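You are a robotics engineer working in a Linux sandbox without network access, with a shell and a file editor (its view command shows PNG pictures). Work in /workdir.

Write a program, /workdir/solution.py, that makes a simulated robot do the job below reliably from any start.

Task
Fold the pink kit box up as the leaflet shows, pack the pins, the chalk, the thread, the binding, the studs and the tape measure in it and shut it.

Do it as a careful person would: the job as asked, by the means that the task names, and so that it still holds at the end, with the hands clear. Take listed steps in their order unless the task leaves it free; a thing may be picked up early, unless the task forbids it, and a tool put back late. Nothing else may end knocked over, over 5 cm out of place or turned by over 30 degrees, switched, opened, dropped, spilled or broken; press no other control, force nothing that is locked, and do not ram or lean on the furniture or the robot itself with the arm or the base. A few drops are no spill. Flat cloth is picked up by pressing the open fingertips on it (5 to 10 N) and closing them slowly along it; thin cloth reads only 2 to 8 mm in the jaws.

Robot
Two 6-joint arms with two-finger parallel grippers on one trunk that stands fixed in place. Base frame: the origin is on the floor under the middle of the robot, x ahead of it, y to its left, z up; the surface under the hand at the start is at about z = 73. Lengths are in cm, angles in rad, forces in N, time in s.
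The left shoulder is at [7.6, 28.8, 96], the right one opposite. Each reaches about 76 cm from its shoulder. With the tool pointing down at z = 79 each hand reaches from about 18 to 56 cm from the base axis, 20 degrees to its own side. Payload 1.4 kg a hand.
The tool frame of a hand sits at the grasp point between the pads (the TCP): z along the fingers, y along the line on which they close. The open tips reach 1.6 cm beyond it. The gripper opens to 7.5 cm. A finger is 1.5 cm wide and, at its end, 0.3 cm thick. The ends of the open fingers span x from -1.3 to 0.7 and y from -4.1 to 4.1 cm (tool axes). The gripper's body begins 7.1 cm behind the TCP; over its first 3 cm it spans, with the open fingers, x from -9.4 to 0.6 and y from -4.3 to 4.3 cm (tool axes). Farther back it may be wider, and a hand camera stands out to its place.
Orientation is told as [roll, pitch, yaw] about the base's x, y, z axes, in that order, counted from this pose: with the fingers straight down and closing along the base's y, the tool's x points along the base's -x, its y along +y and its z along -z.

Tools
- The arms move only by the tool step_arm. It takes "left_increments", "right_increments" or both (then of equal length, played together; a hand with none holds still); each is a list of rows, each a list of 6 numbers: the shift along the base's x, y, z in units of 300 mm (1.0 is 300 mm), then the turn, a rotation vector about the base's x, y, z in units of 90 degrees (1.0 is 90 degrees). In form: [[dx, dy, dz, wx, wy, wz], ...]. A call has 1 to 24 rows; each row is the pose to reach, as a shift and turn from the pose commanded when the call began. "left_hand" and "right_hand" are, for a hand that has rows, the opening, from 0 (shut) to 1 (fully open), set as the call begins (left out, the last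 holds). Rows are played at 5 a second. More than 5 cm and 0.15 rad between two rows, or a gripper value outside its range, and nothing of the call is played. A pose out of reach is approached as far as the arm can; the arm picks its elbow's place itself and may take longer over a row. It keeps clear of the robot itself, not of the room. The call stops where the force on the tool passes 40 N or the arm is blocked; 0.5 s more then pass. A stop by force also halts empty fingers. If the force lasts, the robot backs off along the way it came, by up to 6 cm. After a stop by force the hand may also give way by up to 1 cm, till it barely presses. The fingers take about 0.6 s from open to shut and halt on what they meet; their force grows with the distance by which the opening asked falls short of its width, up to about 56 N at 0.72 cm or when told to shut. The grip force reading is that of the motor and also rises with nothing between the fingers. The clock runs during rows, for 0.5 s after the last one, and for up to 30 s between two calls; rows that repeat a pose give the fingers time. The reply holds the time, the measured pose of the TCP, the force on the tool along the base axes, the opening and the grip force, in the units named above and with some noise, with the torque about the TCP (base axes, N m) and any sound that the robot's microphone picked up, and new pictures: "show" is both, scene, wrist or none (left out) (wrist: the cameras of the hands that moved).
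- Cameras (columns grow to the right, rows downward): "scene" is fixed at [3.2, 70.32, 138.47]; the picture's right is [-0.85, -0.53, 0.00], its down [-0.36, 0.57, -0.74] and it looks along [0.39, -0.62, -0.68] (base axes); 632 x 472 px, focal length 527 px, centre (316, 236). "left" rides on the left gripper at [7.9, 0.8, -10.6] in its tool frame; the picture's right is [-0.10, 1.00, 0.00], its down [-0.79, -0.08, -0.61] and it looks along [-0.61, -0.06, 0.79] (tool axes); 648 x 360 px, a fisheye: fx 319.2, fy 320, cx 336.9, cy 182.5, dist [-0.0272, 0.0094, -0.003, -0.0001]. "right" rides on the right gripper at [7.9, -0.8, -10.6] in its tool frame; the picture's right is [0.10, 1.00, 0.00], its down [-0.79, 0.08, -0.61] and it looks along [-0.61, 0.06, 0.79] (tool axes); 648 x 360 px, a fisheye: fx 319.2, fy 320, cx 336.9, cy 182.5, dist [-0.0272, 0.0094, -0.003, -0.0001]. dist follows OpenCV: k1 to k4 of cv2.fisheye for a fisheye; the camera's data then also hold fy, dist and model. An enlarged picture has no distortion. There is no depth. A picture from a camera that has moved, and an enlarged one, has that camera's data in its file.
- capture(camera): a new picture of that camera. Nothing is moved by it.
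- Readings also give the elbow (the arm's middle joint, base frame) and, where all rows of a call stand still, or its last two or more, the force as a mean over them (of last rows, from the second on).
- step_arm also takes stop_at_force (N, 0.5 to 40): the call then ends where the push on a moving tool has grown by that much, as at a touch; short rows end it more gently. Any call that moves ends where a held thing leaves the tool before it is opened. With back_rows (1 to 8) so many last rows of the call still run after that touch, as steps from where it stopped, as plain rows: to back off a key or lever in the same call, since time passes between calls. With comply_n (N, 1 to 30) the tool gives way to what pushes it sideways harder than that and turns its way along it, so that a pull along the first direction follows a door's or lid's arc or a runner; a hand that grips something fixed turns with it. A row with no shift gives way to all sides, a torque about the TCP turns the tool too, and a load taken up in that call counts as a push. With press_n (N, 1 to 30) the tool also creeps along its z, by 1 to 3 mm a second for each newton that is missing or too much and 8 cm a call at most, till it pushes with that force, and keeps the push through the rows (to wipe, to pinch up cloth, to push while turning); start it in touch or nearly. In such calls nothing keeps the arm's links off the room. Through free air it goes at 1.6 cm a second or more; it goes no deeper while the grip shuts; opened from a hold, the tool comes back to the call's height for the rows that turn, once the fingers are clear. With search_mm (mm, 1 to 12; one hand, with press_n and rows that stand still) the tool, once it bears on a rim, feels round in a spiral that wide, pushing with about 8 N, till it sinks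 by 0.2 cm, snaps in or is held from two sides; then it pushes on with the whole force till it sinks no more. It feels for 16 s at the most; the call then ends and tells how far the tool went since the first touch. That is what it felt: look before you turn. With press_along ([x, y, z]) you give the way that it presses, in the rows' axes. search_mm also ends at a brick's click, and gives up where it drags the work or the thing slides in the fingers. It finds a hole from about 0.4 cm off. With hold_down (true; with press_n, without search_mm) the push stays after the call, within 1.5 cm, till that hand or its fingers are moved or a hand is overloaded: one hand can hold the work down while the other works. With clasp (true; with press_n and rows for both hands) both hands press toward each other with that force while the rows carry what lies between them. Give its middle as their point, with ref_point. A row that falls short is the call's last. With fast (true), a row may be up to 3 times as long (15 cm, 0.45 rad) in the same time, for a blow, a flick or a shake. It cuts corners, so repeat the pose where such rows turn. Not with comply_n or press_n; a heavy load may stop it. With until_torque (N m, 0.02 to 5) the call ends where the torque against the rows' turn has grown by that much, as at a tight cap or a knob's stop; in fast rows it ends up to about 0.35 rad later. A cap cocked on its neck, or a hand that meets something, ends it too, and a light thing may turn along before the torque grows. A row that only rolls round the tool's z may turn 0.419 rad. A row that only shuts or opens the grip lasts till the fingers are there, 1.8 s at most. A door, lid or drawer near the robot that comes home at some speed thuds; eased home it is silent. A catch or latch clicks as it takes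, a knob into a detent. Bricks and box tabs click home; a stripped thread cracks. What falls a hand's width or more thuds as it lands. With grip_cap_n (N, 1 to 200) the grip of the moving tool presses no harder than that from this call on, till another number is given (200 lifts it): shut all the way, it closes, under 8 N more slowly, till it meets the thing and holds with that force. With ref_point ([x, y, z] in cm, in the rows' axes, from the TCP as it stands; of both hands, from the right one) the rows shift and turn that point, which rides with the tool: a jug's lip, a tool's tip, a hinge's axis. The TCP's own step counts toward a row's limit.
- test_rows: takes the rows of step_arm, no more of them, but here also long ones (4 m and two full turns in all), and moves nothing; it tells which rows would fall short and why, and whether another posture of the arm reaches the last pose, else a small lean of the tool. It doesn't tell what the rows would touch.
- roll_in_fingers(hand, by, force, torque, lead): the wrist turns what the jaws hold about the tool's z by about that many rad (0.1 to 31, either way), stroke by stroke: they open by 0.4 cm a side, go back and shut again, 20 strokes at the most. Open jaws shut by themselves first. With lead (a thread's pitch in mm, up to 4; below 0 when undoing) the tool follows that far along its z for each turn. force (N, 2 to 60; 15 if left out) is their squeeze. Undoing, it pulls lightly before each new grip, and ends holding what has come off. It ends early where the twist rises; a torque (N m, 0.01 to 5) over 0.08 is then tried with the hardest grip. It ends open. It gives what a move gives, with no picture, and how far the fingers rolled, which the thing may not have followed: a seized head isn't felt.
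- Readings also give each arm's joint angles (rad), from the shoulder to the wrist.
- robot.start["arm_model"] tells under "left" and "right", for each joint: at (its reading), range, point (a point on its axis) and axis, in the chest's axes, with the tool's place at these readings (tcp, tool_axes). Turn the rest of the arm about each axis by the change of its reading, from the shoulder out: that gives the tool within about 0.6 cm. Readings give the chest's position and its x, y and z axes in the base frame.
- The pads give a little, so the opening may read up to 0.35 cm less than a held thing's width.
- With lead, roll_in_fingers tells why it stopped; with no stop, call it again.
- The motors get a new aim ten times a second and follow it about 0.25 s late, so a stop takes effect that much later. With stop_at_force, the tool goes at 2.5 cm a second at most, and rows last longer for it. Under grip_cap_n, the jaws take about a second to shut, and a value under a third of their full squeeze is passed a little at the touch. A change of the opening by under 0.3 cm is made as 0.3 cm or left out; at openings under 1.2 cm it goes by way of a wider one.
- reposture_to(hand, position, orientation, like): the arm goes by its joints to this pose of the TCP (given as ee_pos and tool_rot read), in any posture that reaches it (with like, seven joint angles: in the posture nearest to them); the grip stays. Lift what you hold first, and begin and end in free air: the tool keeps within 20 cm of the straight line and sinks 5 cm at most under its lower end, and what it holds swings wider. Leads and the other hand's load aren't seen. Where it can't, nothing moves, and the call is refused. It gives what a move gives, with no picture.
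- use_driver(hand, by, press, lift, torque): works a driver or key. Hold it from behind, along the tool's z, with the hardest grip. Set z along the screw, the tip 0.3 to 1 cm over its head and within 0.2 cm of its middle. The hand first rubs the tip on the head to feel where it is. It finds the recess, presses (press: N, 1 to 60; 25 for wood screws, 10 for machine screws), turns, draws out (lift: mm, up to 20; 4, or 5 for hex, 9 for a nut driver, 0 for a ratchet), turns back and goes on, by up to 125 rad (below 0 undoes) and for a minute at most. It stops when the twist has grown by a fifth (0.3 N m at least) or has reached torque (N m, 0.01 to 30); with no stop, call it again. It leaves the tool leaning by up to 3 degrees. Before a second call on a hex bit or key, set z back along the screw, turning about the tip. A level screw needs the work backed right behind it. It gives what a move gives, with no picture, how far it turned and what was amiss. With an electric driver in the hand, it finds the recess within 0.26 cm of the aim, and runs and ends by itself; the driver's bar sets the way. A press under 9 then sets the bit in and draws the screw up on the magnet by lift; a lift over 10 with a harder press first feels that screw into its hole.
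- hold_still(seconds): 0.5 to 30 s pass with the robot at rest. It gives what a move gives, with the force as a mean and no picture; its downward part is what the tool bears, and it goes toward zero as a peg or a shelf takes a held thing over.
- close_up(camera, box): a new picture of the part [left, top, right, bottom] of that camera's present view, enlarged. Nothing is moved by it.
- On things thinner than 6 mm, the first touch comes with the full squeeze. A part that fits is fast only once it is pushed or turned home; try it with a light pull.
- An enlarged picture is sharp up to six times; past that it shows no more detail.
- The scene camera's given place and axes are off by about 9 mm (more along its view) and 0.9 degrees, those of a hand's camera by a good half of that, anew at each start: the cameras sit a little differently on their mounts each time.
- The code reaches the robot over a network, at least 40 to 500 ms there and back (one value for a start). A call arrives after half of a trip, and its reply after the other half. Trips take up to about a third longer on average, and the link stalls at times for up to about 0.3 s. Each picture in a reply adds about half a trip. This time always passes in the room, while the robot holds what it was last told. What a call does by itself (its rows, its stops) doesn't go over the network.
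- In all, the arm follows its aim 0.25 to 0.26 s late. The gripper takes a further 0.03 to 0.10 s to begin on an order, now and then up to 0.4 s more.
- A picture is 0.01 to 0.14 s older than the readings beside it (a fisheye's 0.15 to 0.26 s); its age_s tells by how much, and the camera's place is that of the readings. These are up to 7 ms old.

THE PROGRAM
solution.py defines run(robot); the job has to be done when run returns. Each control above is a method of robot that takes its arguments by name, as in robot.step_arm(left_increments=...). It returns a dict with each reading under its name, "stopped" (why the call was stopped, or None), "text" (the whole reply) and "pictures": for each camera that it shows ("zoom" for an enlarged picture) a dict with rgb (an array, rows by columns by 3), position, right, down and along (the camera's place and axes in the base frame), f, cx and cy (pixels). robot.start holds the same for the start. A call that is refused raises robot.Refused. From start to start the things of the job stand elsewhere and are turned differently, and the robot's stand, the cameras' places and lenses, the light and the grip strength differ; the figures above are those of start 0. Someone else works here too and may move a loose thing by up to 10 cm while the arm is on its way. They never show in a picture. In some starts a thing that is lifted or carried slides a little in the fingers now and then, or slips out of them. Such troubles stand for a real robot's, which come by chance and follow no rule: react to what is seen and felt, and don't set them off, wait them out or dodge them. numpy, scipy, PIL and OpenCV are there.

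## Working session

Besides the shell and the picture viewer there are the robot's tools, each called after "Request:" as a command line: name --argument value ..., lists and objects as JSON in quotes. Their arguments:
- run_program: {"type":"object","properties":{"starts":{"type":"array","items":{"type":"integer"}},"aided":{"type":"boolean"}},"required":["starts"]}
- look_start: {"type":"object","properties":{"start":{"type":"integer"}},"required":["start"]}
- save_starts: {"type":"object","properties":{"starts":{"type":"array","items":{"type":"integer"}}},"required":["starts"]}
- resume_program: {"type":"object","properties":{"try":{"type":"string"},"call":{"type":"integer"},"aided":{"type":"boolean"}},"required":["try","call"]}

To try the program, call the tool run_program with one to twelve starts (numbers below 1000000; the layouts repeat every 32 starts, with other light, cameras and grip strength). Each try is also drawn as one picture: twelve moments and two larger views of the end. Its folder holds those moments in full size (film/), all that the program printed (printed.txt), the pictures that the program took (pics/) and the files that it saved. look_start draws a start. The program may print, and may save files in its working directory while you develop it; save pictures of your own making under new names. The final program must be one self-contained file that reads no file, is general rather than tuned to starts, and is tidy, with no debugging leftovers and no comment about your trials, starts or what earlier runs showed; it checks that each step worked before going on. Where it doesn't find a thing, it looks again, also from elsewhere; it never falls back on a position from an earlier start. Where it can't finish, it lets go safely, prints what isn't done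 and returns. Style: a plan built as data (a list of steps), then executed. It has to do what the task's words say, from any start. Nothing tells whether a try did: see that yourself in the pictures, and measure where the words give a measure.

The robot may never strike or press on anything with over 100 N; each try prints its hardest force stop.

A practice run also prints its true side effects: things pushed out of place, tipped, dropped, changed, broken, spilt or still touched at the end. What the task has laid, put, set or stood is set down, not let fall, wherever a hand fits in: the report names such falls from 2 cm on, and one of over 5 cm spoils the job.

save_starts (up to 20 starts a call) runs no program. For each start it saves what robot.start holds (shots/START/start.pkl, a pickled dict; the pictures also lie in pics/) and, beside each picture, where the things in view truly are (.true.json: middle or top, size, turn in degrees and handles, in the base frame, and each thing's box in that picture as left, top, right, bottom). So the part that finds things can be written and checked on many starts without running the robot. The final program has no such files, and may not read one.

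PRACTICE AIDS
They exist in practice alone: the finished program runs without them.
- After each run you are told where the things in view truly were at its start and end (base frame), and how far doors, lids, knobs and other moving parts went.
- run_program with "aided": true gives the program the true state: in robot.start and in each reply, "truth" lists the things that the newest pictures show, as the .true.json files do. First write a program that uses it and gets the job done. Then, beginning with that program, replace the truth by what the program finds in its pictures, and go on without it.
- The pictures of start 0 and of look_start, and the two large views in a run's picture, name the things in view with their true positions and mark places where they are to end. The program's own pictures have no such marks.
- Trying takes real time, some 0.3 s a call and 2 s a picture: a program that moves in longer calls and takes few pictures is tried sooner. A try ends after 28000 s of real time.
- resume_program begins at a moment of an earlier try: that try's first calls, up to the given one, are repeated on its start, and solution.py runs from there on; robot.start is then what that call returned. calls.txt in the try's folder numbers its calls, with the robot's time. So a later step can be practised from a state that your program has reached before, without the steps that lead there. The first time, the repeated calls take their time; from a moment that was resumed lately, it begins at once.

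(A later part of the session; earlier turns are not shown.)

View /tmp/a.png

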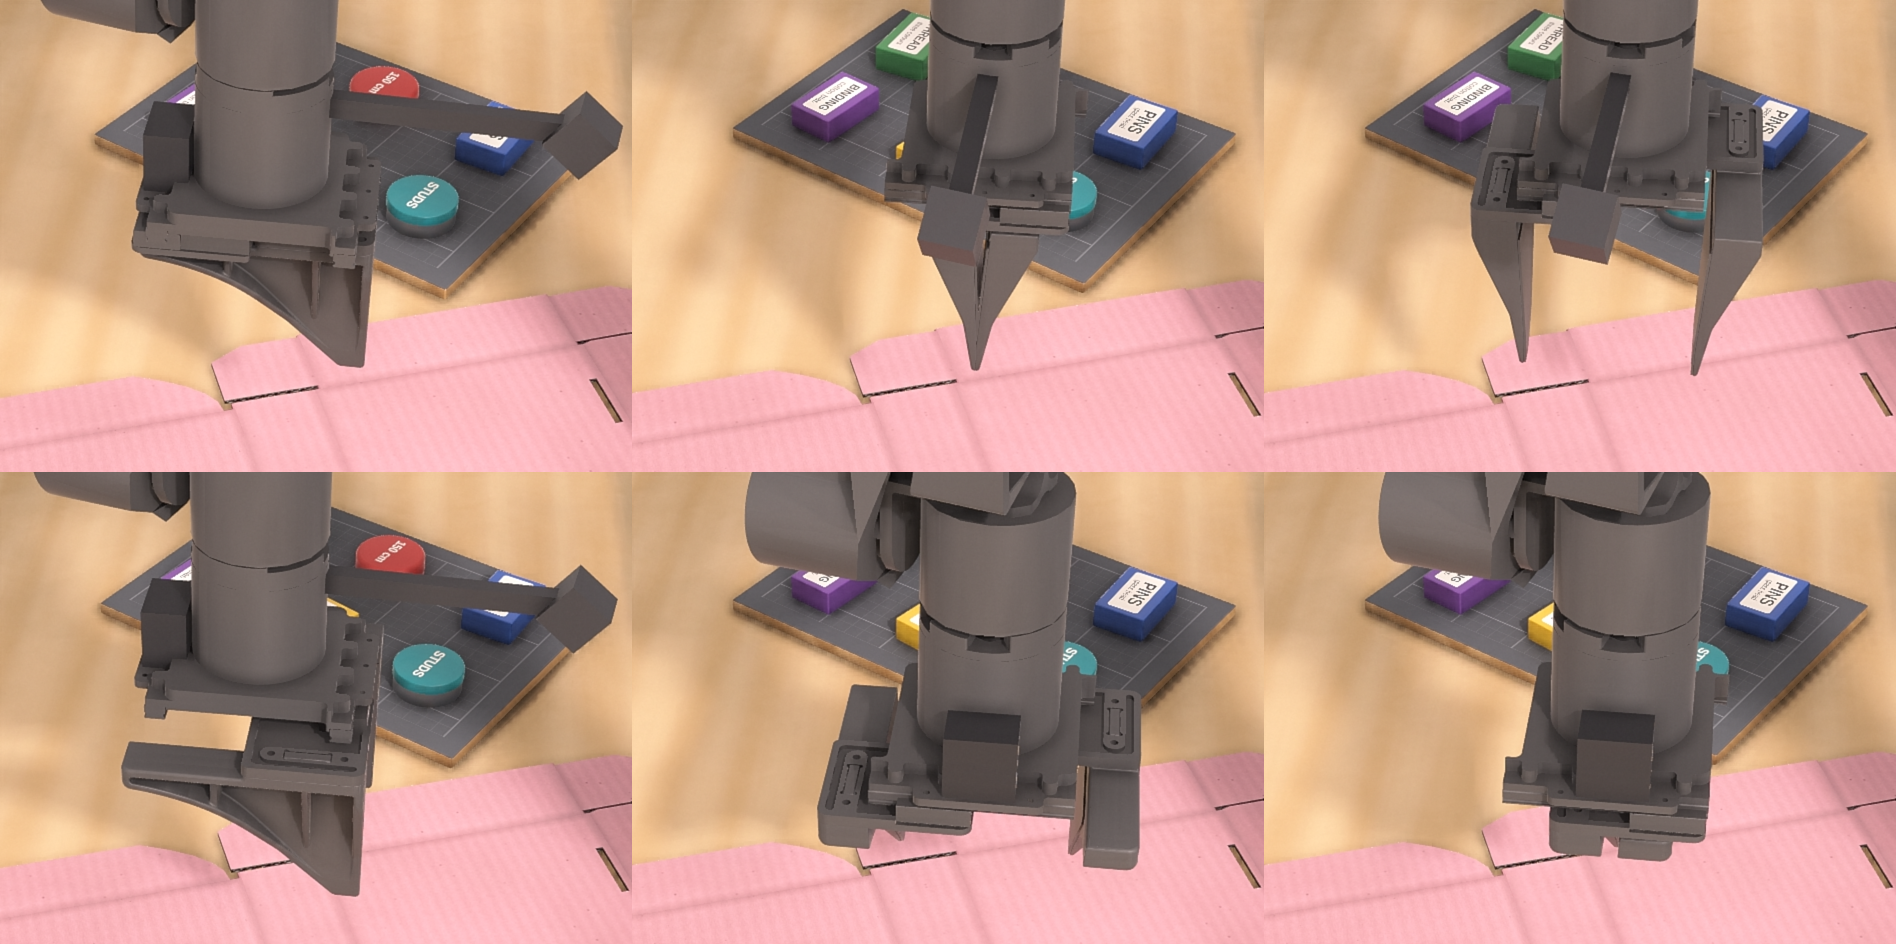

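```bash
cd /workdir; cat > ortho.py <<'E'
import pickle,numpy as np,cv2
def proj(p,P):
    q=P-p['position']; x=q@p['right'];y=q@p['down'];z=q@p['along']
    return p['cx']+p['f']*x/z,p['cy']+p['f']*y/z
S=3
xs=np.arange(100,0,-1/S); ys=np.arange(75,-55,-1/S)
X,Y=np.meshgrid(xs,ys,indexing='ij'); P=np.stack([X,Y,np.full_like(X,73)],-1)
for k in range(2):
    rows=[]
    for s in range(16*k,16*k+16):
        p=pickle.load(open(f'shots/{s}/start.pkl','rb'))['pictures']['scene']
        u,v=proj(p,P)
        im=cv2.remap(p['rgb'],u.astype('f4'),v.astype('f4'),cv2.INTER_LINEAR)
        for x in range(0,100,20): cv2.line(im,(0,(100-x)*S),(9999,(100-x)*S),(0,0,255),1)
        for y in range(-40,80,20): cv2.line(im,((75-y)*S,0),((75-y)*S,999),(0,0,255) if y else (255,0,0),1)
        cv2.putText(im,str(s),(5,20),0,.7,(0,255,0),2)
        rows.append(im)
    W=np.vstack([np.hstack(rows[i*4:i*4+4]) for i in range(4)])
    cv2.imwrite(f'/tmp/o{k}.png',W[...,::-1])
E
python3 ortho.py
```

```text
(no output)
```

View /tmp/o0.png

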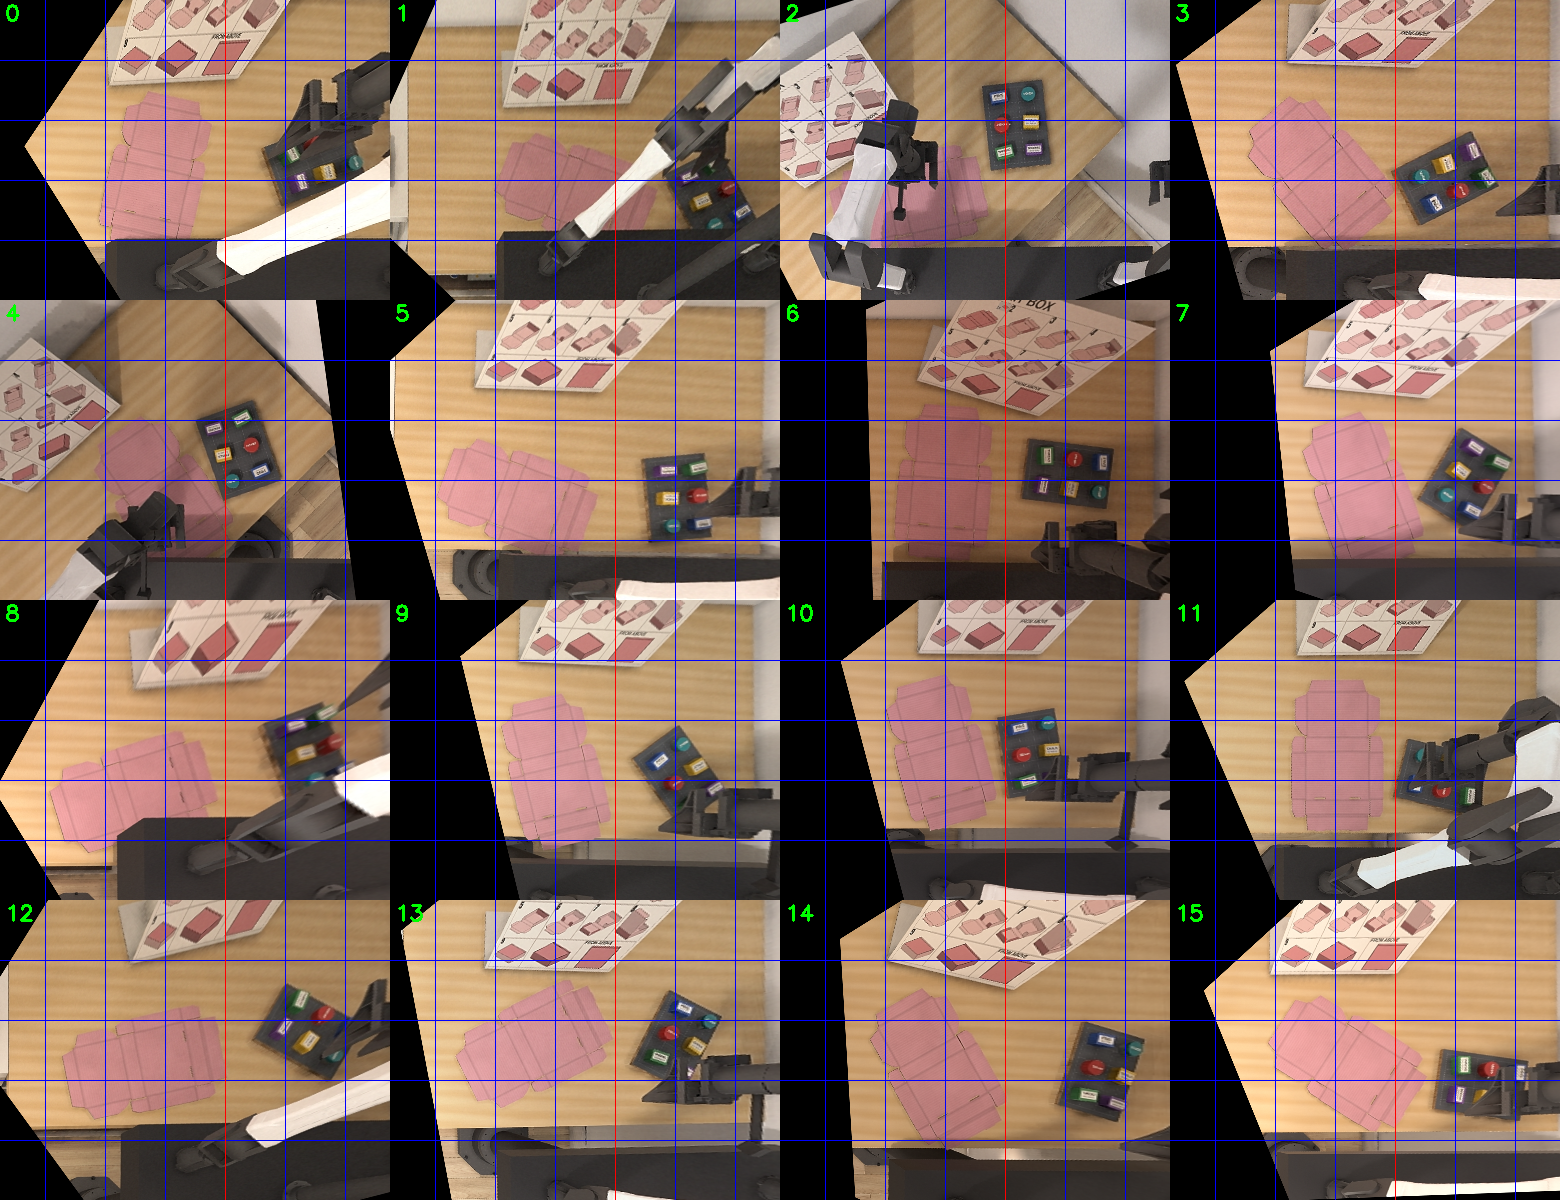

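View /tmp/o1.png

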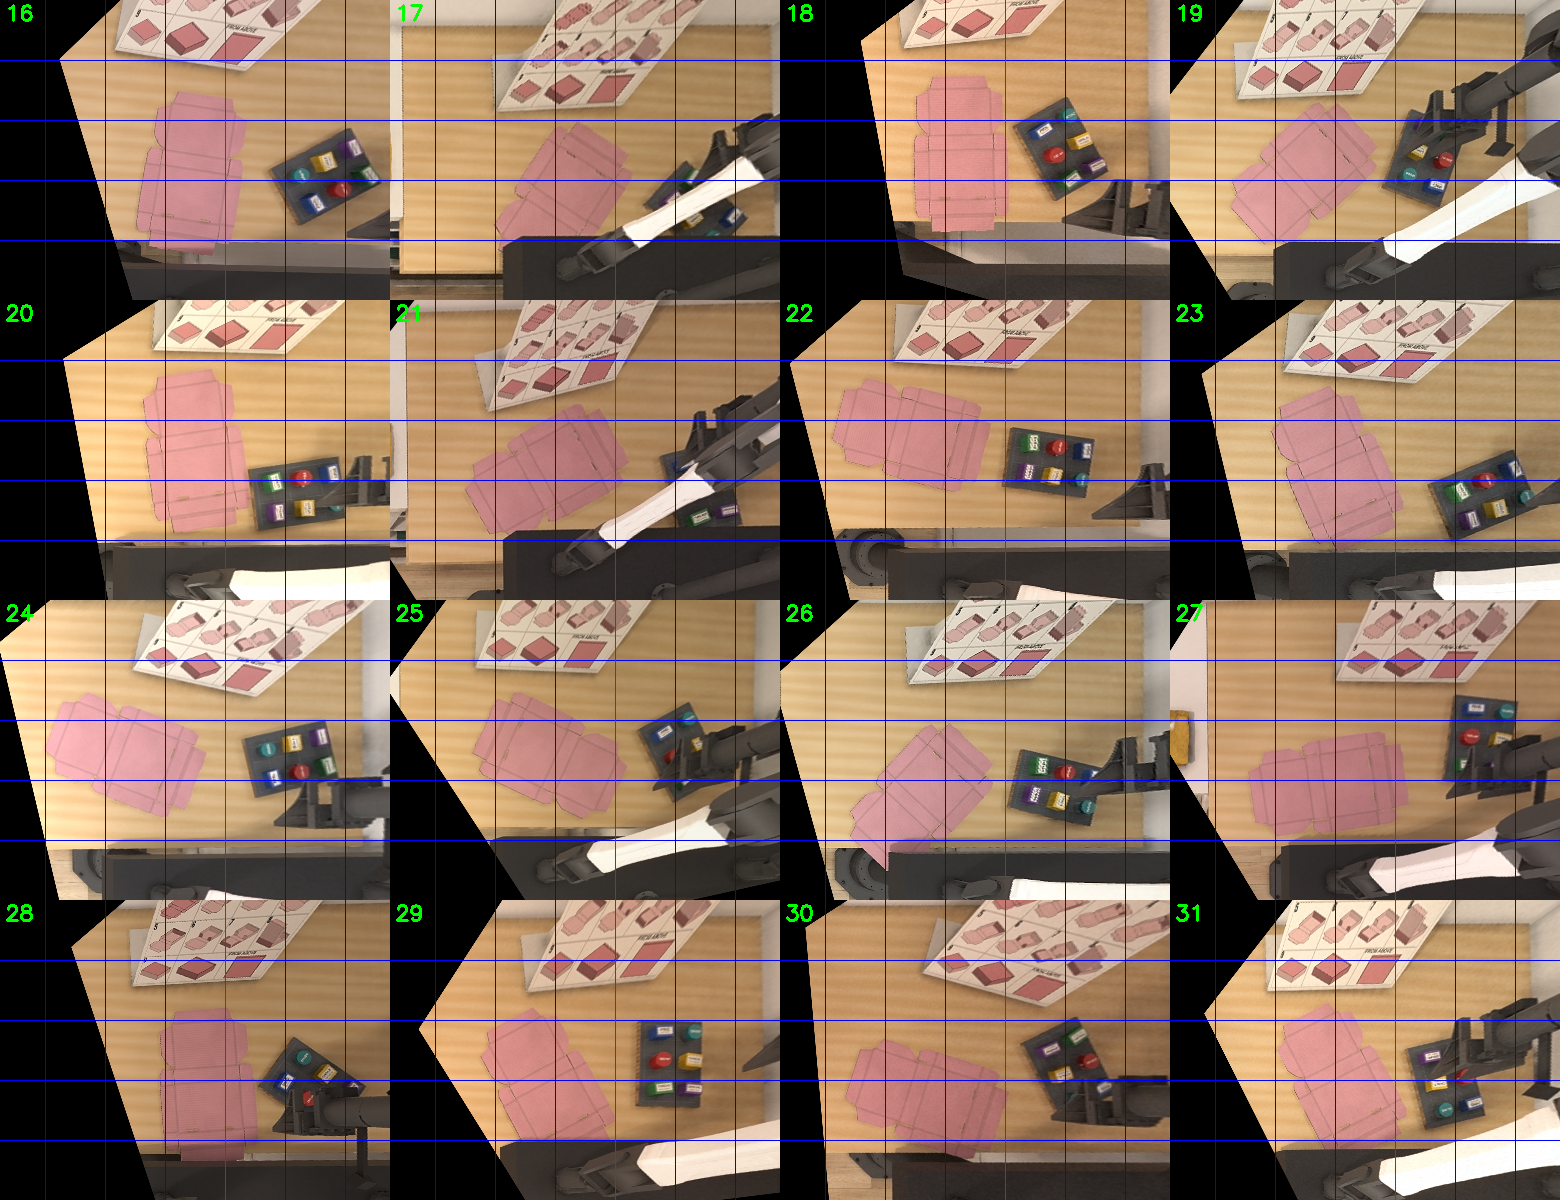

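```bash
mkdir -p /workdir/dev && cd /workdir/dev && cat > lib.py <<'E'
import numpy as np, cv2, pickle
from PIL import Image
from scipy.spatial.transform import Rotation as Rot
np.set_printoptions(precision=2,suppress=True,linewidth=200)
DOWN=np.diag([-1.,1.,-1.])
Z=np.array([0,0,1.])
def unit(v):
    v=np.asarray(v,float); return v/np.linalg.norm(v)
def rot(axis,deg): return Rot.from_rotvec(unit(axis)*np.radians(deg)).as_matrix()
def rv(R): return Rot.from_matrix(R).as_rotvec()
def frame(z,x):
    z=unit(z); x=np.asarray(x,float); x=unit(x-z*(x@z)); return np.stack([x,np.cross(z,x),z],1)
class Rig:
    def __init__(s,robot):
        s.r=robot; s.last=robot.start; s.cmd={}; s.truth={}
        s.note(robot.start)
        for h in('left','right'): s.cmd[h]=s.pose(h)
    def note(s,r):
        for t in r.get('truth',[]): s.truth[t['name'].replace('pink kit box ','')]=dict(t,at=r.get('time'))
        if 'left_ee_pos' in r: s.last=r
        return r
    def pose(s,h):
        return np.array(s.last[h+'_ee_pos']),Rot.from_euler('xyz',s.last[h+'_tool_rot']).as_matrix()@DOWN
    def force(s,h): return np.array(s.last.get(h+'_mean force',s.last[h+'_wrist_force']))
    def move(s,left=None,right=None,step=4.0,turn=0.13,grips={},show='none',hold=0,**kw):
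        ways={h:w for h,w in(('left',left),('right',right)) if w is not None}
        n=max(len(w) for w in ways.values())
        rows={h:[] for h in ways}; cur={h:s.cmd[h] for h in ways}
        for i in range(n):
            tg={h:w[min(i,len(w)-1)] for h,w in ways.items()}
            k=max(max(np.linalg.norm(tg[h][0]-cur[h][0])/step,np.linalg.norm(rv(tg[h][1]@cur[h][1].T))/turn) for h in ways)
            k=max(1,int(np.ceil(k)))
            for h in ways:
                w=rv(tg[h][1]@cur[h][1].T)
                for j in range(1,k+1): rows[h].append((cur[h][0]+(tg[h][0]-cur[h][0])*j/k,Rot.from_rotvec(w*j/k).as_matrix()@cur[h][1]))
            cur=tg
        for h in ways: rows[h]+=[rows[h][-1]]*hold
        N=len(next(iter(rows.values())))
        for a in range(0,N,24):
            args=dict(kw)
            for h in ways:
                p0,R0=s.cmd[h]
                args[h+'_increments']=[[float(v) for v in np.r_[(p-p0)/30,rv(R@R0.T)/(np.pi/2)]] for p,R in rows[h][a:a+24]]
                if h in grips: args[h+'_hand']=grips[h]
            r=s.note(s.r.step_arm(show=show if a+24>=N else 'none',**args))
            if r['stopped']:
                print('STOP',r['stopped'])
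                for h in ways: s.cmd[h]=s.pose(h)
                return r
            for h in ways: s.cmd[h]=rows[h][a:a+24][-1]
            if 'short' in r['text']: print([l for l in r['text'].split('\n') if 'short' in l])
        return r
    def go(s,h,p=None,R=None,grip=None,**kw):
        p=s.cmd[h][0] if p is None else np.array(p,float); R=s.cmd[h][1] if R is None else R
        return s.move(**{h:[(p,R)]},grips={} if grip is None else {h:grip},**kw)
    def zoom(s,P,size,name=None,cam='scene'):
        p=s.r.start['pictures']['scene'] if cam=='scene' else None
        q=np.array(P)-p['position']; d=q@p['along']
        u=p['cx']+p['f']*q@p['right']/d; v=p['cy']+p['f']*q@p['down']/d
        w=min(315,p['f']*size/2/d); hh=min(235,w*.75)
        u=np.clip(u,w,632-w); v=np.clip(v,hh,472-hh)
        r=s.note(s.r.close_up(camera='scene',box=[int(u-w),int(v-hh),int(u+w),int(v+hh)]))
        z=r['pictures']['zoom']
        if name: Image.fromarray(z['rgb']).save(name+'.png')
        return z
    def angles(s):
        return ' '.join(f"{''.join(w[0] for w in k.split())}={t['now']:.0f}" for k,t in s.truth.items() if 'now' in t and abs(t['now'])>0.5)
    def box(s):
        b=s.truth['pink kit box']; return np.array(b['centre']),rot(Z,b['yaw'])
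    def say(s,tag,h):
        b=s.truth.get('pink kit box',{})
        print(f"{s.last['time']:.1f}",tag,h[0],'p',s.pose(h)[0],'cmd-p',s.cmd[h][0]-s.pose(h)[0],'F',s.force(h),'w',s.last[h+'_grip_width'],'|',b.get('centre'),b.get('yaw'),b.get('tilt'),s.angles())
E
cat > mk.sh <<'E'
#!/bin/bash
cd /workdir/dev; cat lib.py "$@" > ../solution.py
E
chmod +x mk.sh
cat > tile.py <<'E'
import sys,glob
from PIL import Image,ImageDraw
d=sorted(glob.glob('/workdir/runs/*'))[-1] if len(sys.argv)<2 or sys.argv[1]=='-' else glob.glob('/workdir/runs/'+sys.argv[1]+'*')[0]
pat=sys.argv[2] if len(sys.argv)>2 else 'z*.png'
cols=int(sys.argv[3]) if len(sys.argv)>3 else 3
w=int(sys.argv[4]) if len(sys.argv)>4 else 500
fs=sorted(glob.glob(d+'/'+pat))
if len(sys.argv)>5: fs=eval('fs['+sys.argv[5]+']')
ims=[Image.open(f) for f in fs]
ims=[i.resize((w,int(i.height*w/i.width))) for i in ims]
h=max(i.height for i in ims)
W=Image.new('RGB',(cols*w,h*((len(ims)+cols-1)//cols)))
for i,m in enumerate(ims):
    ImageDraw.Draw(m).text((3,3),fs[i].split('/')[-1][:-4],fill=(0,255,0))
    W.paste(m,((i%cols)*w,(i//cols)*h))
W.save('/tmp/a.png'); print(d,len(fs))
E
cat > e1.py <<'E'
def run(robot):
    g=Rig(robot); c,B=g.box()
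    g.move(left=[(np.array([22,52,105.]),rot(Z,50)@DOWN)],right=[(np.array([25,-45,105.]),DOWN)])
    out=[g.note(robot.capture(camera='scene'))['pictures']['scene']]
    for y in(-12,0,12,24):
        for x in(-9,9):
            out.append(g.zoom(c+B@[x,y,0],26))
    pickle.dump((out,c,B),open('zz.pkl','wb'))
    out=[]
    for p,yaw,tilt in [((35,15,95),0,0),((35,15,95),0,25),((35,15,85),0,0),((35,15,85),50,0),((35,15,85),-80,0),((45,15,90),0,0),((25,15,100),0,30),((35,30,90),0,30),((35,15,95),0,0)]:
        r=g.go('left',p,rot(Z,yaw)@rot([0,1,0],tilt)@DOWN,show='wrist',hold=2)
        out.append(r)
    pickle.dump((out,c,B),open('ww.pkl','wb'))
E
./mk.sh e1.py
```

```text
(no output)
```

Request:
run_program --starts '[6]' --aided true

```text
start 6: the program ran to its end; ended at 32 s after 19 calls; force stops 0; side effects: none; picture: runs/005_start6/film.png
truly, at the start (base frame, cm): pink kit box middle [33.5, 21.8, 73.1], turned -94.0 degrees; pins middle [47.3, -28.2, 74.8], turned 178.0 degrees; pink kit box inside top [33.7, 21.7, 73.3], turned -94.0 degrees; chalk middle [38.7, -18.2, 74.7], turned 168.0 degrees; thread middle [49.3, -10.3, 74.8], turned -178.0 degrees; binding middle [39.7, -9.3, 74.8], turned 171.0 degrees; studs middle [37.7, -27.1, 74.8], turned 174.0 degrees; tape measure middle [48.1, -19.3, 74.8], turned 174.0 degrees; small work board middle [43.5, -18.7, 73.4], turned 174.0 degrees; pink kit box right front ear middle [21.9, 9.5, 73.1], turned to -0.0 degrees (shut 90.0, open 0.0); pink kit box right side middle [32.6, 8.7, 73.1], turned to 0.0 degrees (shut 90.0, open 0.0); pink kit box front wall middle [23.0, 22.5, 73.1], turned to -0.0 degrees (shut 90.0, open 0.0); pink kit box wall top middle [20.2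, 22.7, 73.1], turned to -0.0 degrees (shut 90.0, open 0.0); pink kit box inner wall middle [17.6, 22.9, 73.1], turned to -0.0 degrees (shut 90.0, open 0.0); pink kit box right back ear middle [43.1, 8.0, 73.1], turned to 0.0 degrees (shut 90.0, open 0.0); pink kit box back wall middle [44.1, 21.0, 73.1], turned to -0.0 degrees (shut 90.0, open 0.0)
truly, at the end (base frame, cm): pink kit box middle [33.5, 21.8, 73.1], turned -94.0 degrees; pins middle [47.3, -28.2, 74.8], turned 178.0 degrees; pink kit box inside top [33.7, 21.7, 73.3], turned -94.0 degrees; chalk middle [38.7, -18.2, 74.7], turned 168.0 degrees; thread middle [49.3, -10.3, 74.8], turned -178.0 degrees; binding middle [39.7, -9.3, 74.8], turned 171.0 degrees; studs middle [37.7, -27.1, 74.8], turned 174.0 degrees; tape measure middle [48.1, -19.3, 74.8], turned 174.0 degrees; pink kit box right side middle [32.6, 8.7, 73.1], turned to 0.0 degrees (shut 90.0, open 0.0); pink kit box right back ear middle [43.1, 8.0, 73.1], turned to 0.0 degrees (shut 90.0, open 0.0); pink kit box right front ear middle [21.9, 9.5, 73.1], turned to -0.0 degrees (shut 90.0, open 0.0); pink kit box right lid wing middle [53.5, 8.2, 73.1], turned to 0.0 degrees (shut 90.0, open 0.0); pink kit box back wall middle [44.1, 21.0, 73.1], turned to -0.0 degrees (shut 90.0, open 0.0); pink kit box front wall middle [23.0, 22.5, 73.1], turned to -0.0 degrees (shut 90.0, open 0.0); small work board middle [43.5, -18.7, 73.4], turned 174.0 degrees; pink kit box lid middle [54.1, 20.3, 73.1], turned to 0.0 degrees (shut 90.0, open 0.0)
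truly, parts that move: pink kit box right front ear turns from 90 (shut) to 0 (open) degrees: -0 at the start, -0 to -0 on the way, -0 at the end; pink kit box right side turns from 90 (shut) to 0 (open) degrees: 0 at the start, 0 to 0 on the way, 0 at the end; pink kit box front wall turns from 90 (shut) to 0 (open) degrees: -0 at the start, -0 to -0 on the way, -0 at the end; pink kit box wall top turns from 90 (shut) to 0 (open) degrees: -0 at the start, -0 to -0 on the way, -0 at the end; pink kit box inner wall turns from 90 (shut) to 0 (open) degrees: -0 at the start, -0 to -0 on the way, -0 at the end; pink kit box right back ear turns from 90 (shut) to 0 (open) degrees: 0 at the start, 0 to 0 on the way, 0 at the end; pink kit box back wall turns from 90 (shut) to 0 (open) degrees: -0 at the start, -0 to -0 on the way, -0 at the end; pink kit box left front ear turns from 90 (shut) to 0 (open) degrees: -0 at the start, -0 to -0 on the way, -0 at the end
['left hand out of reach, approached as far as the arm can: row 9 (row 9: joint 4 at its end (1 is at the shoulder); short by 3.0 cm and 0.052 rad)']
['left hand out of reach, approached as far as the arm can: row 2 (row 2: joint 4 at its end (1 is at the shoulder); short by 0.2 cm and 0.052 rad)']
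['left hand out of reach, approached as far as the arm can: row 6 (row 6: joint 4 at its end (1 is at the shoulder); short by 0.9 cm and 0.017 rad)']
```

```bash
cd /workdir/dev; cat > r1.py <<'E'
from lib import *
import glob
d=sorted(glob.glob('/workdir/runs/*'))[-1]
out,c,B=pickle.load(open(d+'/zz.pkl','rb'))
S=28
xs=np.arange(-18,18,1/S); ys=np.arange(35,-21,-1/S)
X,Y=np.meshgrid(xs,ys); P=np.stack([X,Y,np.full_like(X,.15)],-1)@B.T+c
W=np.zeros(X.shape+(3,),'u1')
for p in out:
    q=P-p['position']; z=q@p['along']; u=p['cx']+p['f']*(q@p['right'])/z; v=p['cy']+p['f']*(q@p['down'])/z
    im=cv2.remap(p['rgb'],u.astype('f4'),v.astype('f4'),cv2.INTER_CUBIC)
    m=(u>2)&(v>2)&(u<p['rgb'].shape[1]-3)&(v<p['rgb'].shape[0]-3)
    W[m]=im[m]
np.save('blank.npy',W)
Image.fromarray(np.clip(W*1.6,0,255).astype('u1')).save('/tmp/a.png')
E
python3 r1.py
```

```text
(no output)
```

View /tmp/a.png

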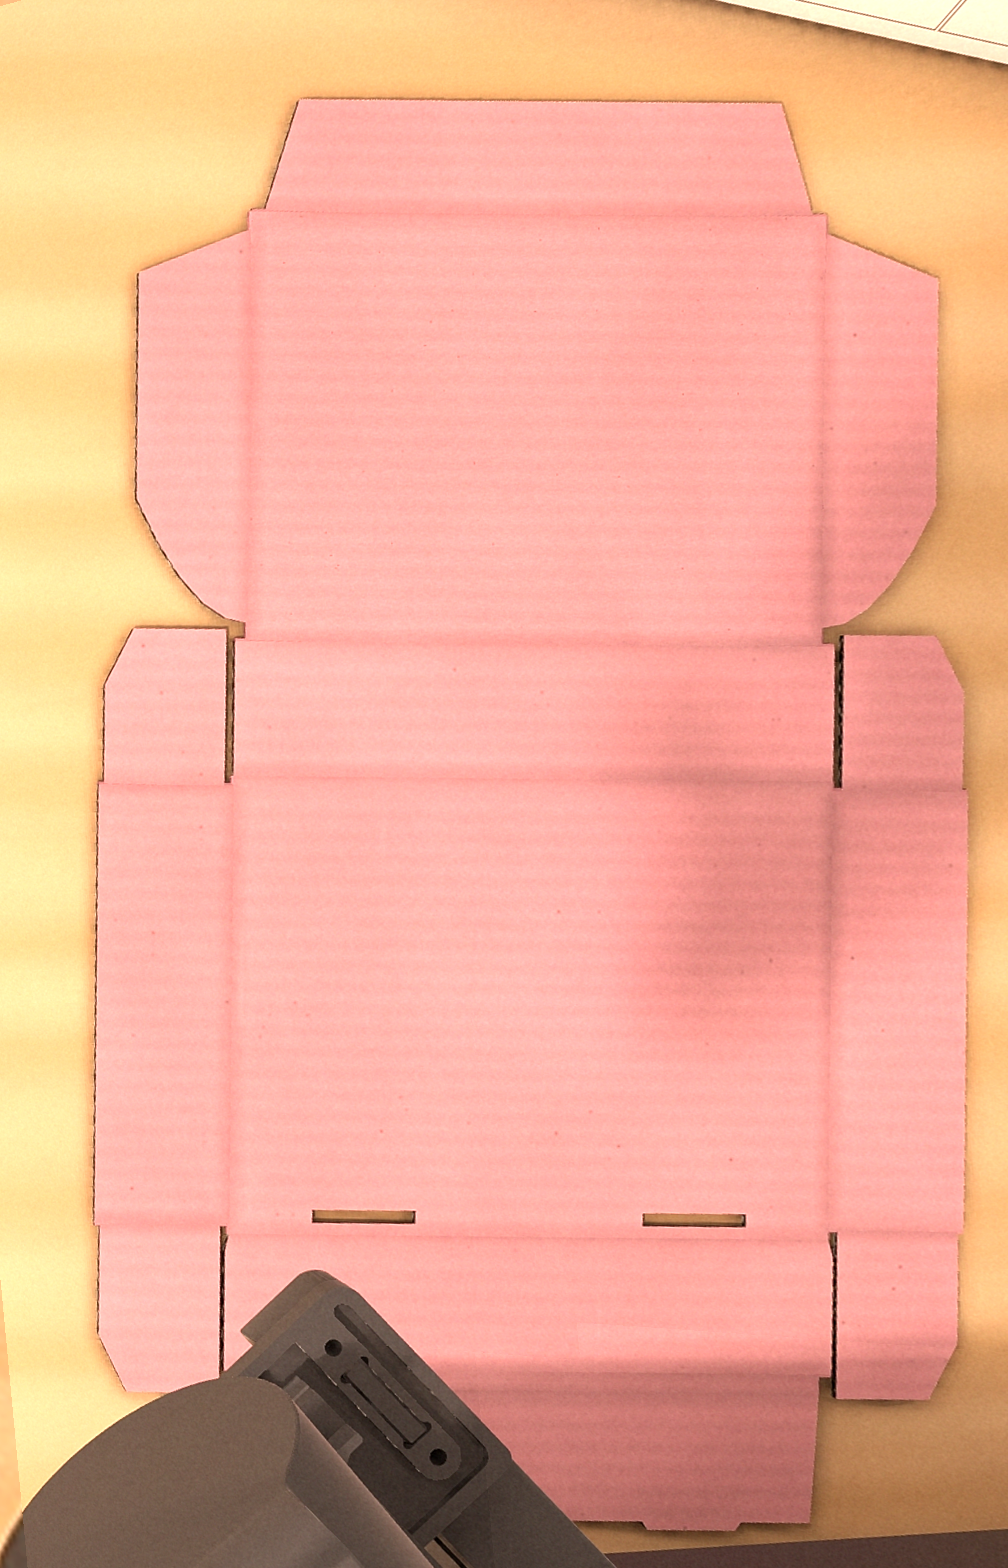

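```bash
cd /workdir/dev; cat > r2.py <<'E'
from lib import *
src=np.array([(98,782),(95,1223),(968,790),(963,1232),(249,209),(827,214)],float)
dst=np.array([(-15.47,7.82),(-15.47,-7.82),(15.47,7.82),(15.47,-7.82),(-10.25,28.22),(10.25,28.22)])
H,_=cv2.findHomography(src,dst)
P=dict(src=src,flap=[(299,98),(782,103),(265,208),(812,213)],wing=[(247,230),(138,273),(136,497),(158,545),(180,580),(203,606),(228,619),(244,622),(244,637),(829,234),(939,278),(936,505),(823,628)],
bear=[(227,628),(132,627),(104,684),(104,781),(226,781),(843,635),(935,636),(963,690),(963,789)],bwall=[(234,638),(835,644),(232,780),(834,786)],
fear=[(99,1226),(98,1333),(125,1391),(220,1391),(958,1234),(957,1342),(931,1400),(834,1399)],slot=[(313,1210),(415,1222),(643,1214),(746,1226)],inner=[(819,1380),(811,1523),(741,1523),(736,1531),(646,1530),(641,1522),(832,1378),(830,1250)])
for k,v in P.items(): print(k,cv2.perspectiveTransform(np.array([v],float),H)[0].round(2).tolist())
E
python3 r2.py; python3 - <<'E'
import pickle,glob,numpy as np
from PIL import Image
d=sorted(glob.glob('/workdir/runs/*'))[-1]
out,c,B=pickle.load(open(d+'/ww.pkl','rb'))
W=Image.new('RGB',(648*3,360*3))
for i,r in enumerate(out): W.paste(Image.fromarray(r['pictures']['left']['rgb']),((i%3)*648,(i//3)*360)); print(r['left_ee_pos'],r['left_tool_rot'],r['left_joint angles'])
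W.save('/tmp/a.png')
E
```

```text
src [[-15.47, 7.84], [-15.45, -7.83], [15.47, 7.85], [15.45, -7.84], [-10.27, 28.21], [10.27, 28.21]]
flap [[-8.52, 32.16], [8.63, 32.12], [-9.7, 28.25], [9.74, 28.24]]
wing [[-10.33, 27.47], [-14.2, 25.91], [-14.2, 17.97], [-13.41, 16.27], [-12.61, 15.04], [-11.79, 14.12], [-10.89, 13.67], [-10.32, 13.57], [-10.32, 13.04], [10.35, 27.5], [14.27, 25.98], [14.24, 17.94], [10.27, 13.54]]
bear [[-10.93, 13.35], [-14.31, 13.36], [-15.29, 11.32], [-15.26, 7.88], [-10.92, 7.92], [10.98, 13.3], [14.25, 13.3], [15.26, 11.39], [15.3, 7.88]]
bwall [[-10.67, 13.0], [10.7, 12.98], [-10.7, 7.96], [10.71, 7.95]]
fear [[-15.31, -7.94], [-15.31, -11.74], [-14.33, -13.8], [-10.95, -13.76], [15.28, -7.91], [15.28, -11.75], [14.37, -13.82], [10.92, -13.82]]
slot [[-7.69, -7.29], [-4.05, -7.68], [4.07, -7.31], [7.73, -7.7]]
inner [[10.38, -13.15], [10.15, -18.24], [7.66, -18.26], [7.48, -18.55], [4.28, -18.55], [4.1, -18.27], [10.84, -13.07], [10.73, -8.52]]
[35.92, 4.28, 93.42] [-0.005, -0.007, -0.211] [0.661, 0.648, 0.0, 1.147, 1.339, 1.569, 0.449]
[35.78, 4.29, 93.37] [-0.037, 0.147, -0.223] [0.63, 0.801, 0.0, 0.925, 1.536, 1.478, 0.403]
[35.79, 4.36, 83.05] [0.056, -0.263, -0.229] [0.733, 0.539, 0.0, 1.733, 0.665, 1.747, 0.492]
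[35.72, 4.3, 83.3] [0.054, -0.274, 0.639] [0.724, 0.6, 0.0, 1.614, 0.923, 1.85, 1.37]
[35.62, 4.44, 82.96] [0.053, -0.27, -1.62] [0.723, 0.494, 0.0, 1.808, 0.628, 1.395, -0.871]
[45.69, 4.3, 88.42] [0.056, -0.279, -0.242] [0.595, 0.768, 0.0, 1.129, 1.0, 1.717, 0.342]
[26.9, 4.46, 97.49] [-0.055, 0.204, -0.227] [0.745, 0.506, 0.0, 1.262, 1.525, 1.422, 0.513]
[36.39, 19.43, 87.83] [-0.061, 0.215, -0.222] [0.288, 0.616, 0.0, 1.484, 1.251, 1.496, 0.065]
[36.3, 4.48, 92.35] [0.061, -0.283, -0.235] [0.728, 0.433, 0.0, 1.506, 0.979, 1.758, 0.48]
```

View /tmp/a.png

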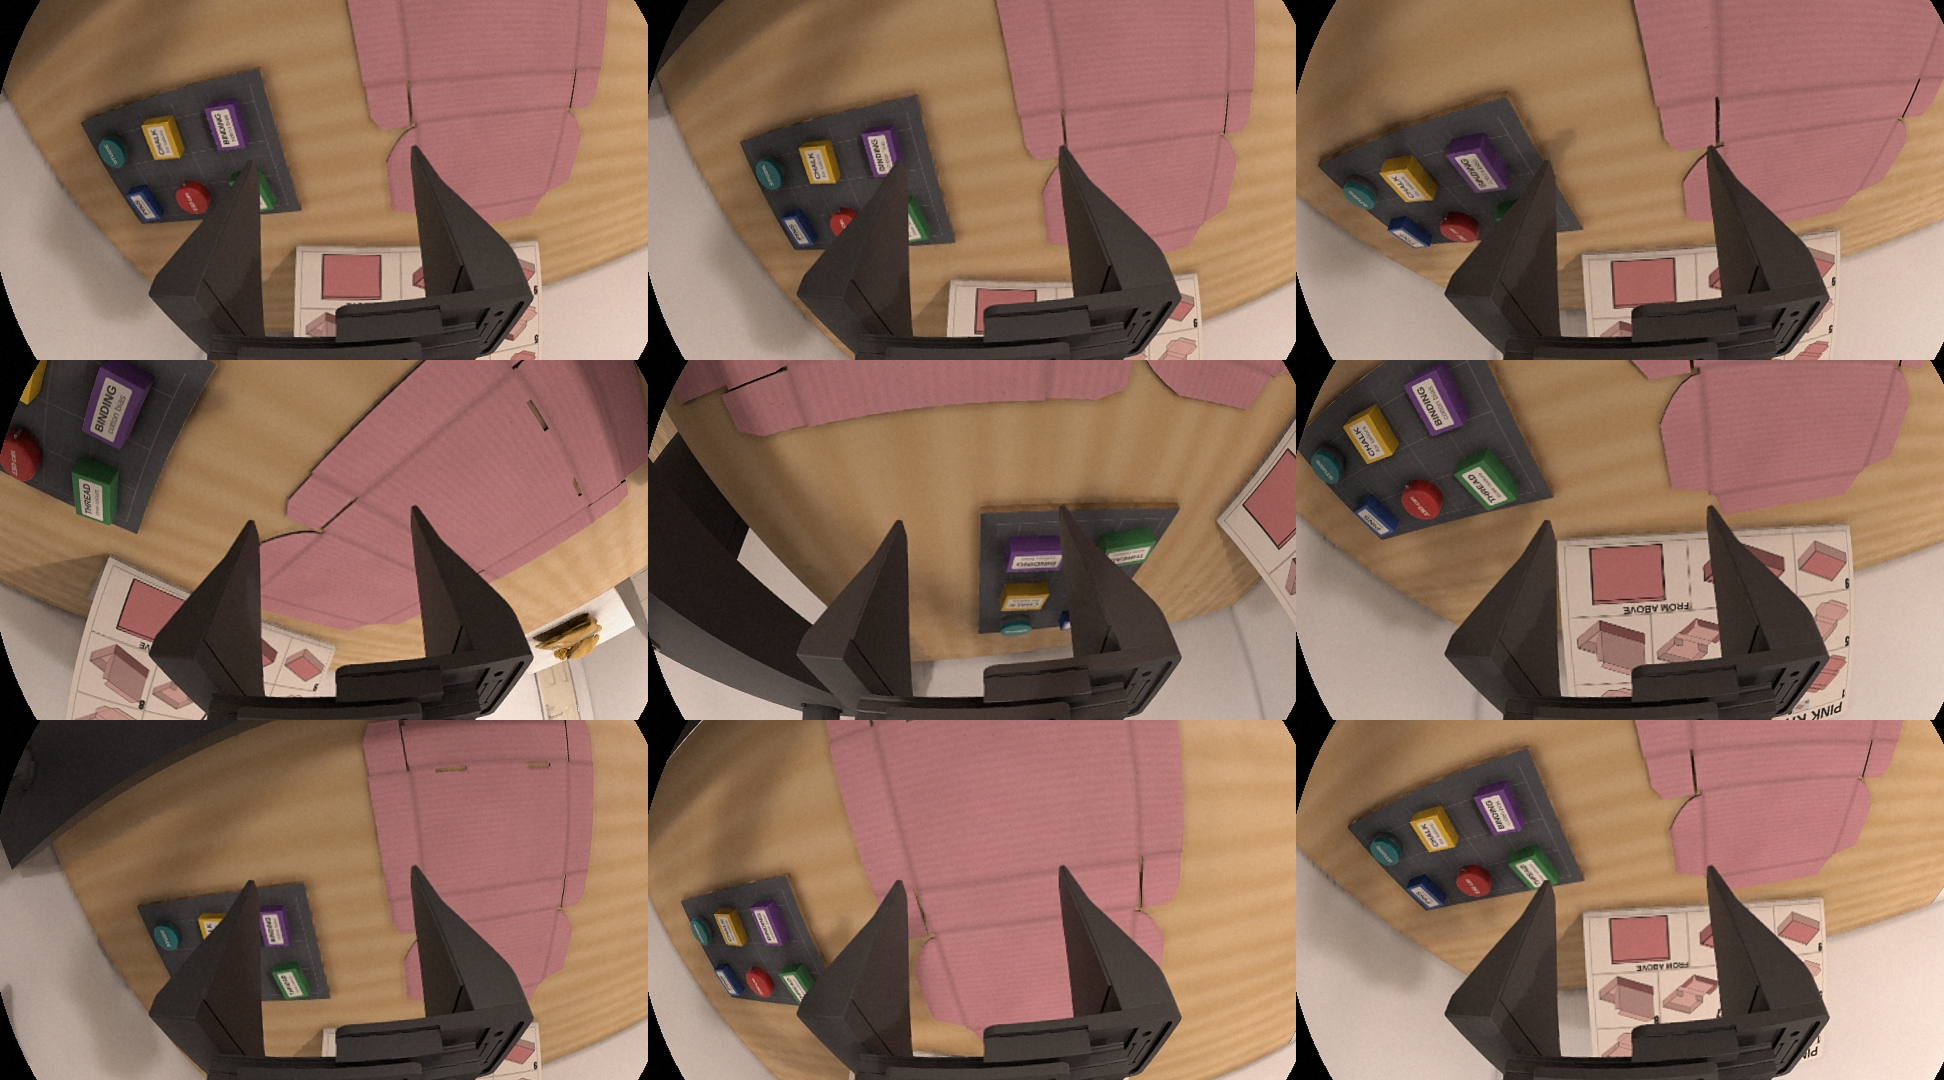

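```bash
cd /workdir/dev
cat > vis.py <<'E'
def project(cam,P):
    q=P-cam['position']; x,y,z=q@cam['right'],q@cam['down'],q@cam['along']
    if cam.get('model')=='fisheye':
        r=np.hypot(x,y)+1e-9; t=np.arctan2(r,z); k=cam['dist']; t2=t*t
        s=t*(1+t2*(k[0]+t2*(k[1]+t2*(k[2]+t2*k[3]))))/r
        s=np.where(t<1.15,s,1e3)
        return np.stack([cam['cx']+cam['f']*x*s,cam['cy']+cam['fy']*y*s],-1)
    z=np.maximum(z,1e-3)
    return np.stack([cam['cx']+cam['f']*x/z,cam['cy']+cam['f']*y/z],-1)
HALF=[(0,-18.26),(4.1,-18.26),(4.28,-18.55),(7.48,-18.55),(7.66,-18.26),(10.15,-18.26),(10.35,-13.8),(14.35,-13.8),(15.29,-11.75),(15.29,-7.85),(15.47,-7.85),(15.47,7.85),(15.28,7.85),(15.28,11.35),(14.28,13.33),(10.95,13.33),(10.9,13.67),(11.79,14.12),(12.61,15.04),(13.41,16.27),(14.22,17.96),(14.22,25.95),(10.33,27.48),(10.27,28.22),(9.72,28.24),(8.58,32.14),(0,32.14)]
OUTLINE=np.array(HALF[1:-1]+[(-x,y) for x,y in HALF[-2:0:-1]])
def samples(poly,step=.5):
    P,N=[],[]
    for a,b in zip(poly,np.roll(poly,-1,0)):
        L=np.linalg.norm(b-a)
        if L<1.2: continue
        d=(b-a)/L
        for t in np.linspace(.3,L-.3,max(1,int(L/step))): P.append(a+d*t); N.append([d[1],-d[0]])
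    return np.array(P),np.array(N)
def chroma(rgb):
    f=np.log(cv2.GaussianBlur(rgb.astype('f4'),(0,0),.7)+6)
    return f[...,0]-f[...,1],f[...,2]-f[...,1]
def moved(cam,x,about):
    R=Rot.from_rotvec(x[3:]).as_matrix(); c=dict(cam)
    c['position']=about+R@(cam['position']-about)+x[:3]
    for k in('right','down','along'): c[k]=R@cam[k]
    return c
E
cat > r3.py <<'E'
from lib import *
exec(open('vis.py').read())
import glob,sys
from scipy.optimize import least_squares
from scipy.ndimage import map_coordinates
def fit(cam,c,B,tcp,dbg=None):
    a,b=chroma(cam['rgb']); sc=b+0.6*a
    p,n=samples(OUTLINE); P=np.c_[p,np.full(len(p),.15)]@B.T+c; N=np.c_[n,np.zeros(len(p))]@B.T
    x=np.zeros(6)
    for W in(40,25,12,6,4,4):
        cm=moved(cam,x,tcp); u=project(cm,P); t=project(cm,P+.1*np.cross(Z,N))-u; nn=np.c_[t[:,1],-t[:,0]]; nn/=np.linalg.norm(nn,axis=1)[:,None]+1e-9
        nn*=np.sign(((project(cm,P+.1*N)-u)*nn).sum(1))[:,None]
        s=np.arange(-W-3,W+3.1,.5); Q=u[:,None]+nn[:,None]*s[None,:,None]
        f=lambda im:map_coordinates(im,[Q[...,1],Q[...,0]],order=1,cval=np.nan)
        S,A,Bb=f(sc),f(a),f(b)
        gr=S[:,3:-9]*0+S[:,4:-8]-S[:,8:-4]
        ok=(A[:,:-12]>.28)&(Bb[:,:-12]>-.15)&(Bb[:,12:]<-.22)
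        gr=np.where(ok&np.isfinite(gr),gr,0); k=gr.argmax(1); good=gr.max(1)>.15
        m=Q[np.arange(len(k)),k+6]
        def res(x): return np.r_[((project(moved(cam,x,tcp),P[good])-m[good])*nn[good]).sum(1),x[:3]/3,x[3:]/.2]
        r=least_squares(res,x,loss='cauchy',f_scale=max(.5,W/8)); x=r.x
    if dbg is not None:
        im=cam['rgb'].copy()
        for q in project(moved(cam,x,tcp),P): cv2.circle(im,(int(q[0]),int(q[1])),1,(0,255,0),-1)
        for q in project(cam,P): cv2.circle(im,(int(q[0]),int(q[1])),1,(0,0,255),-1)
        dbg.append(im)
    return x,good.sum(),np.median(abs(r.fun))
if __name__=='__main__':
    d=sorted(glob.glob('/workdir/runs/*'))[-1]
    out,c,B=pickle.load(open(d+'/ww.pkl','rb')); dbg=[]
    for r in out:
        tcp=np.array(r['left_ee_pos']); x,n,e=fit(r['pictures']['left'],c,B,tcp,dbg); print(tcp,'dp',x[:3],'dr',np.degrees(x[3:]),n,round(e,2))
    Image.fromarray(np.vstack([np.hstack(dbg[i:i+3]) for i in(0,3,6)])).resize((1458,810)).save('/tmp/a.png')
E
python3 r3.py
```

```text
[35.92  4.28 93.42] dp [-0.61  0.34  0.16] dr [-0.66 -1.5   2.59] 152 0.01
[35.78  4.29 93.37] dp [-0.6   0.33  0.04] dr [-0.26 -2.15  2.53] 155 0.01
[35.79  4.36 83.05] dp [-0.71  0.5   0.07] dr [-1.11 -1.3   2.41] 134 0.02
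[35.72  4.3  83.3 ] dp [-0.64 -0.11 -0.01] dr [-0.57 -1.91  2.4 ] 171 0.01
[35.62  4.44 82.96] dp [-0.09  0.9   0.09] dr [-1.12 -0.11  2.18] 106 0.03
[45.69  4.3  88.42] dp [-0.88  0.3   0.1 ] dr [-1.21 -1.26  1.99] 128 0.04
[26.9   4.46 97.49] dp [-0.26  0.19  0.  ] dr [-0.21 -1.9   2.57] 181 0.01
[36.39 19.43 87.83] dp [-0.45  0.4   0.25] dr [-0.12 -2.01  2.67] 133 0.01
[36.3   4.48 92.35] dp [-0.9   0.33  0.1 ] dr [-1.25 -1.27  2.14] 145 0.01
```

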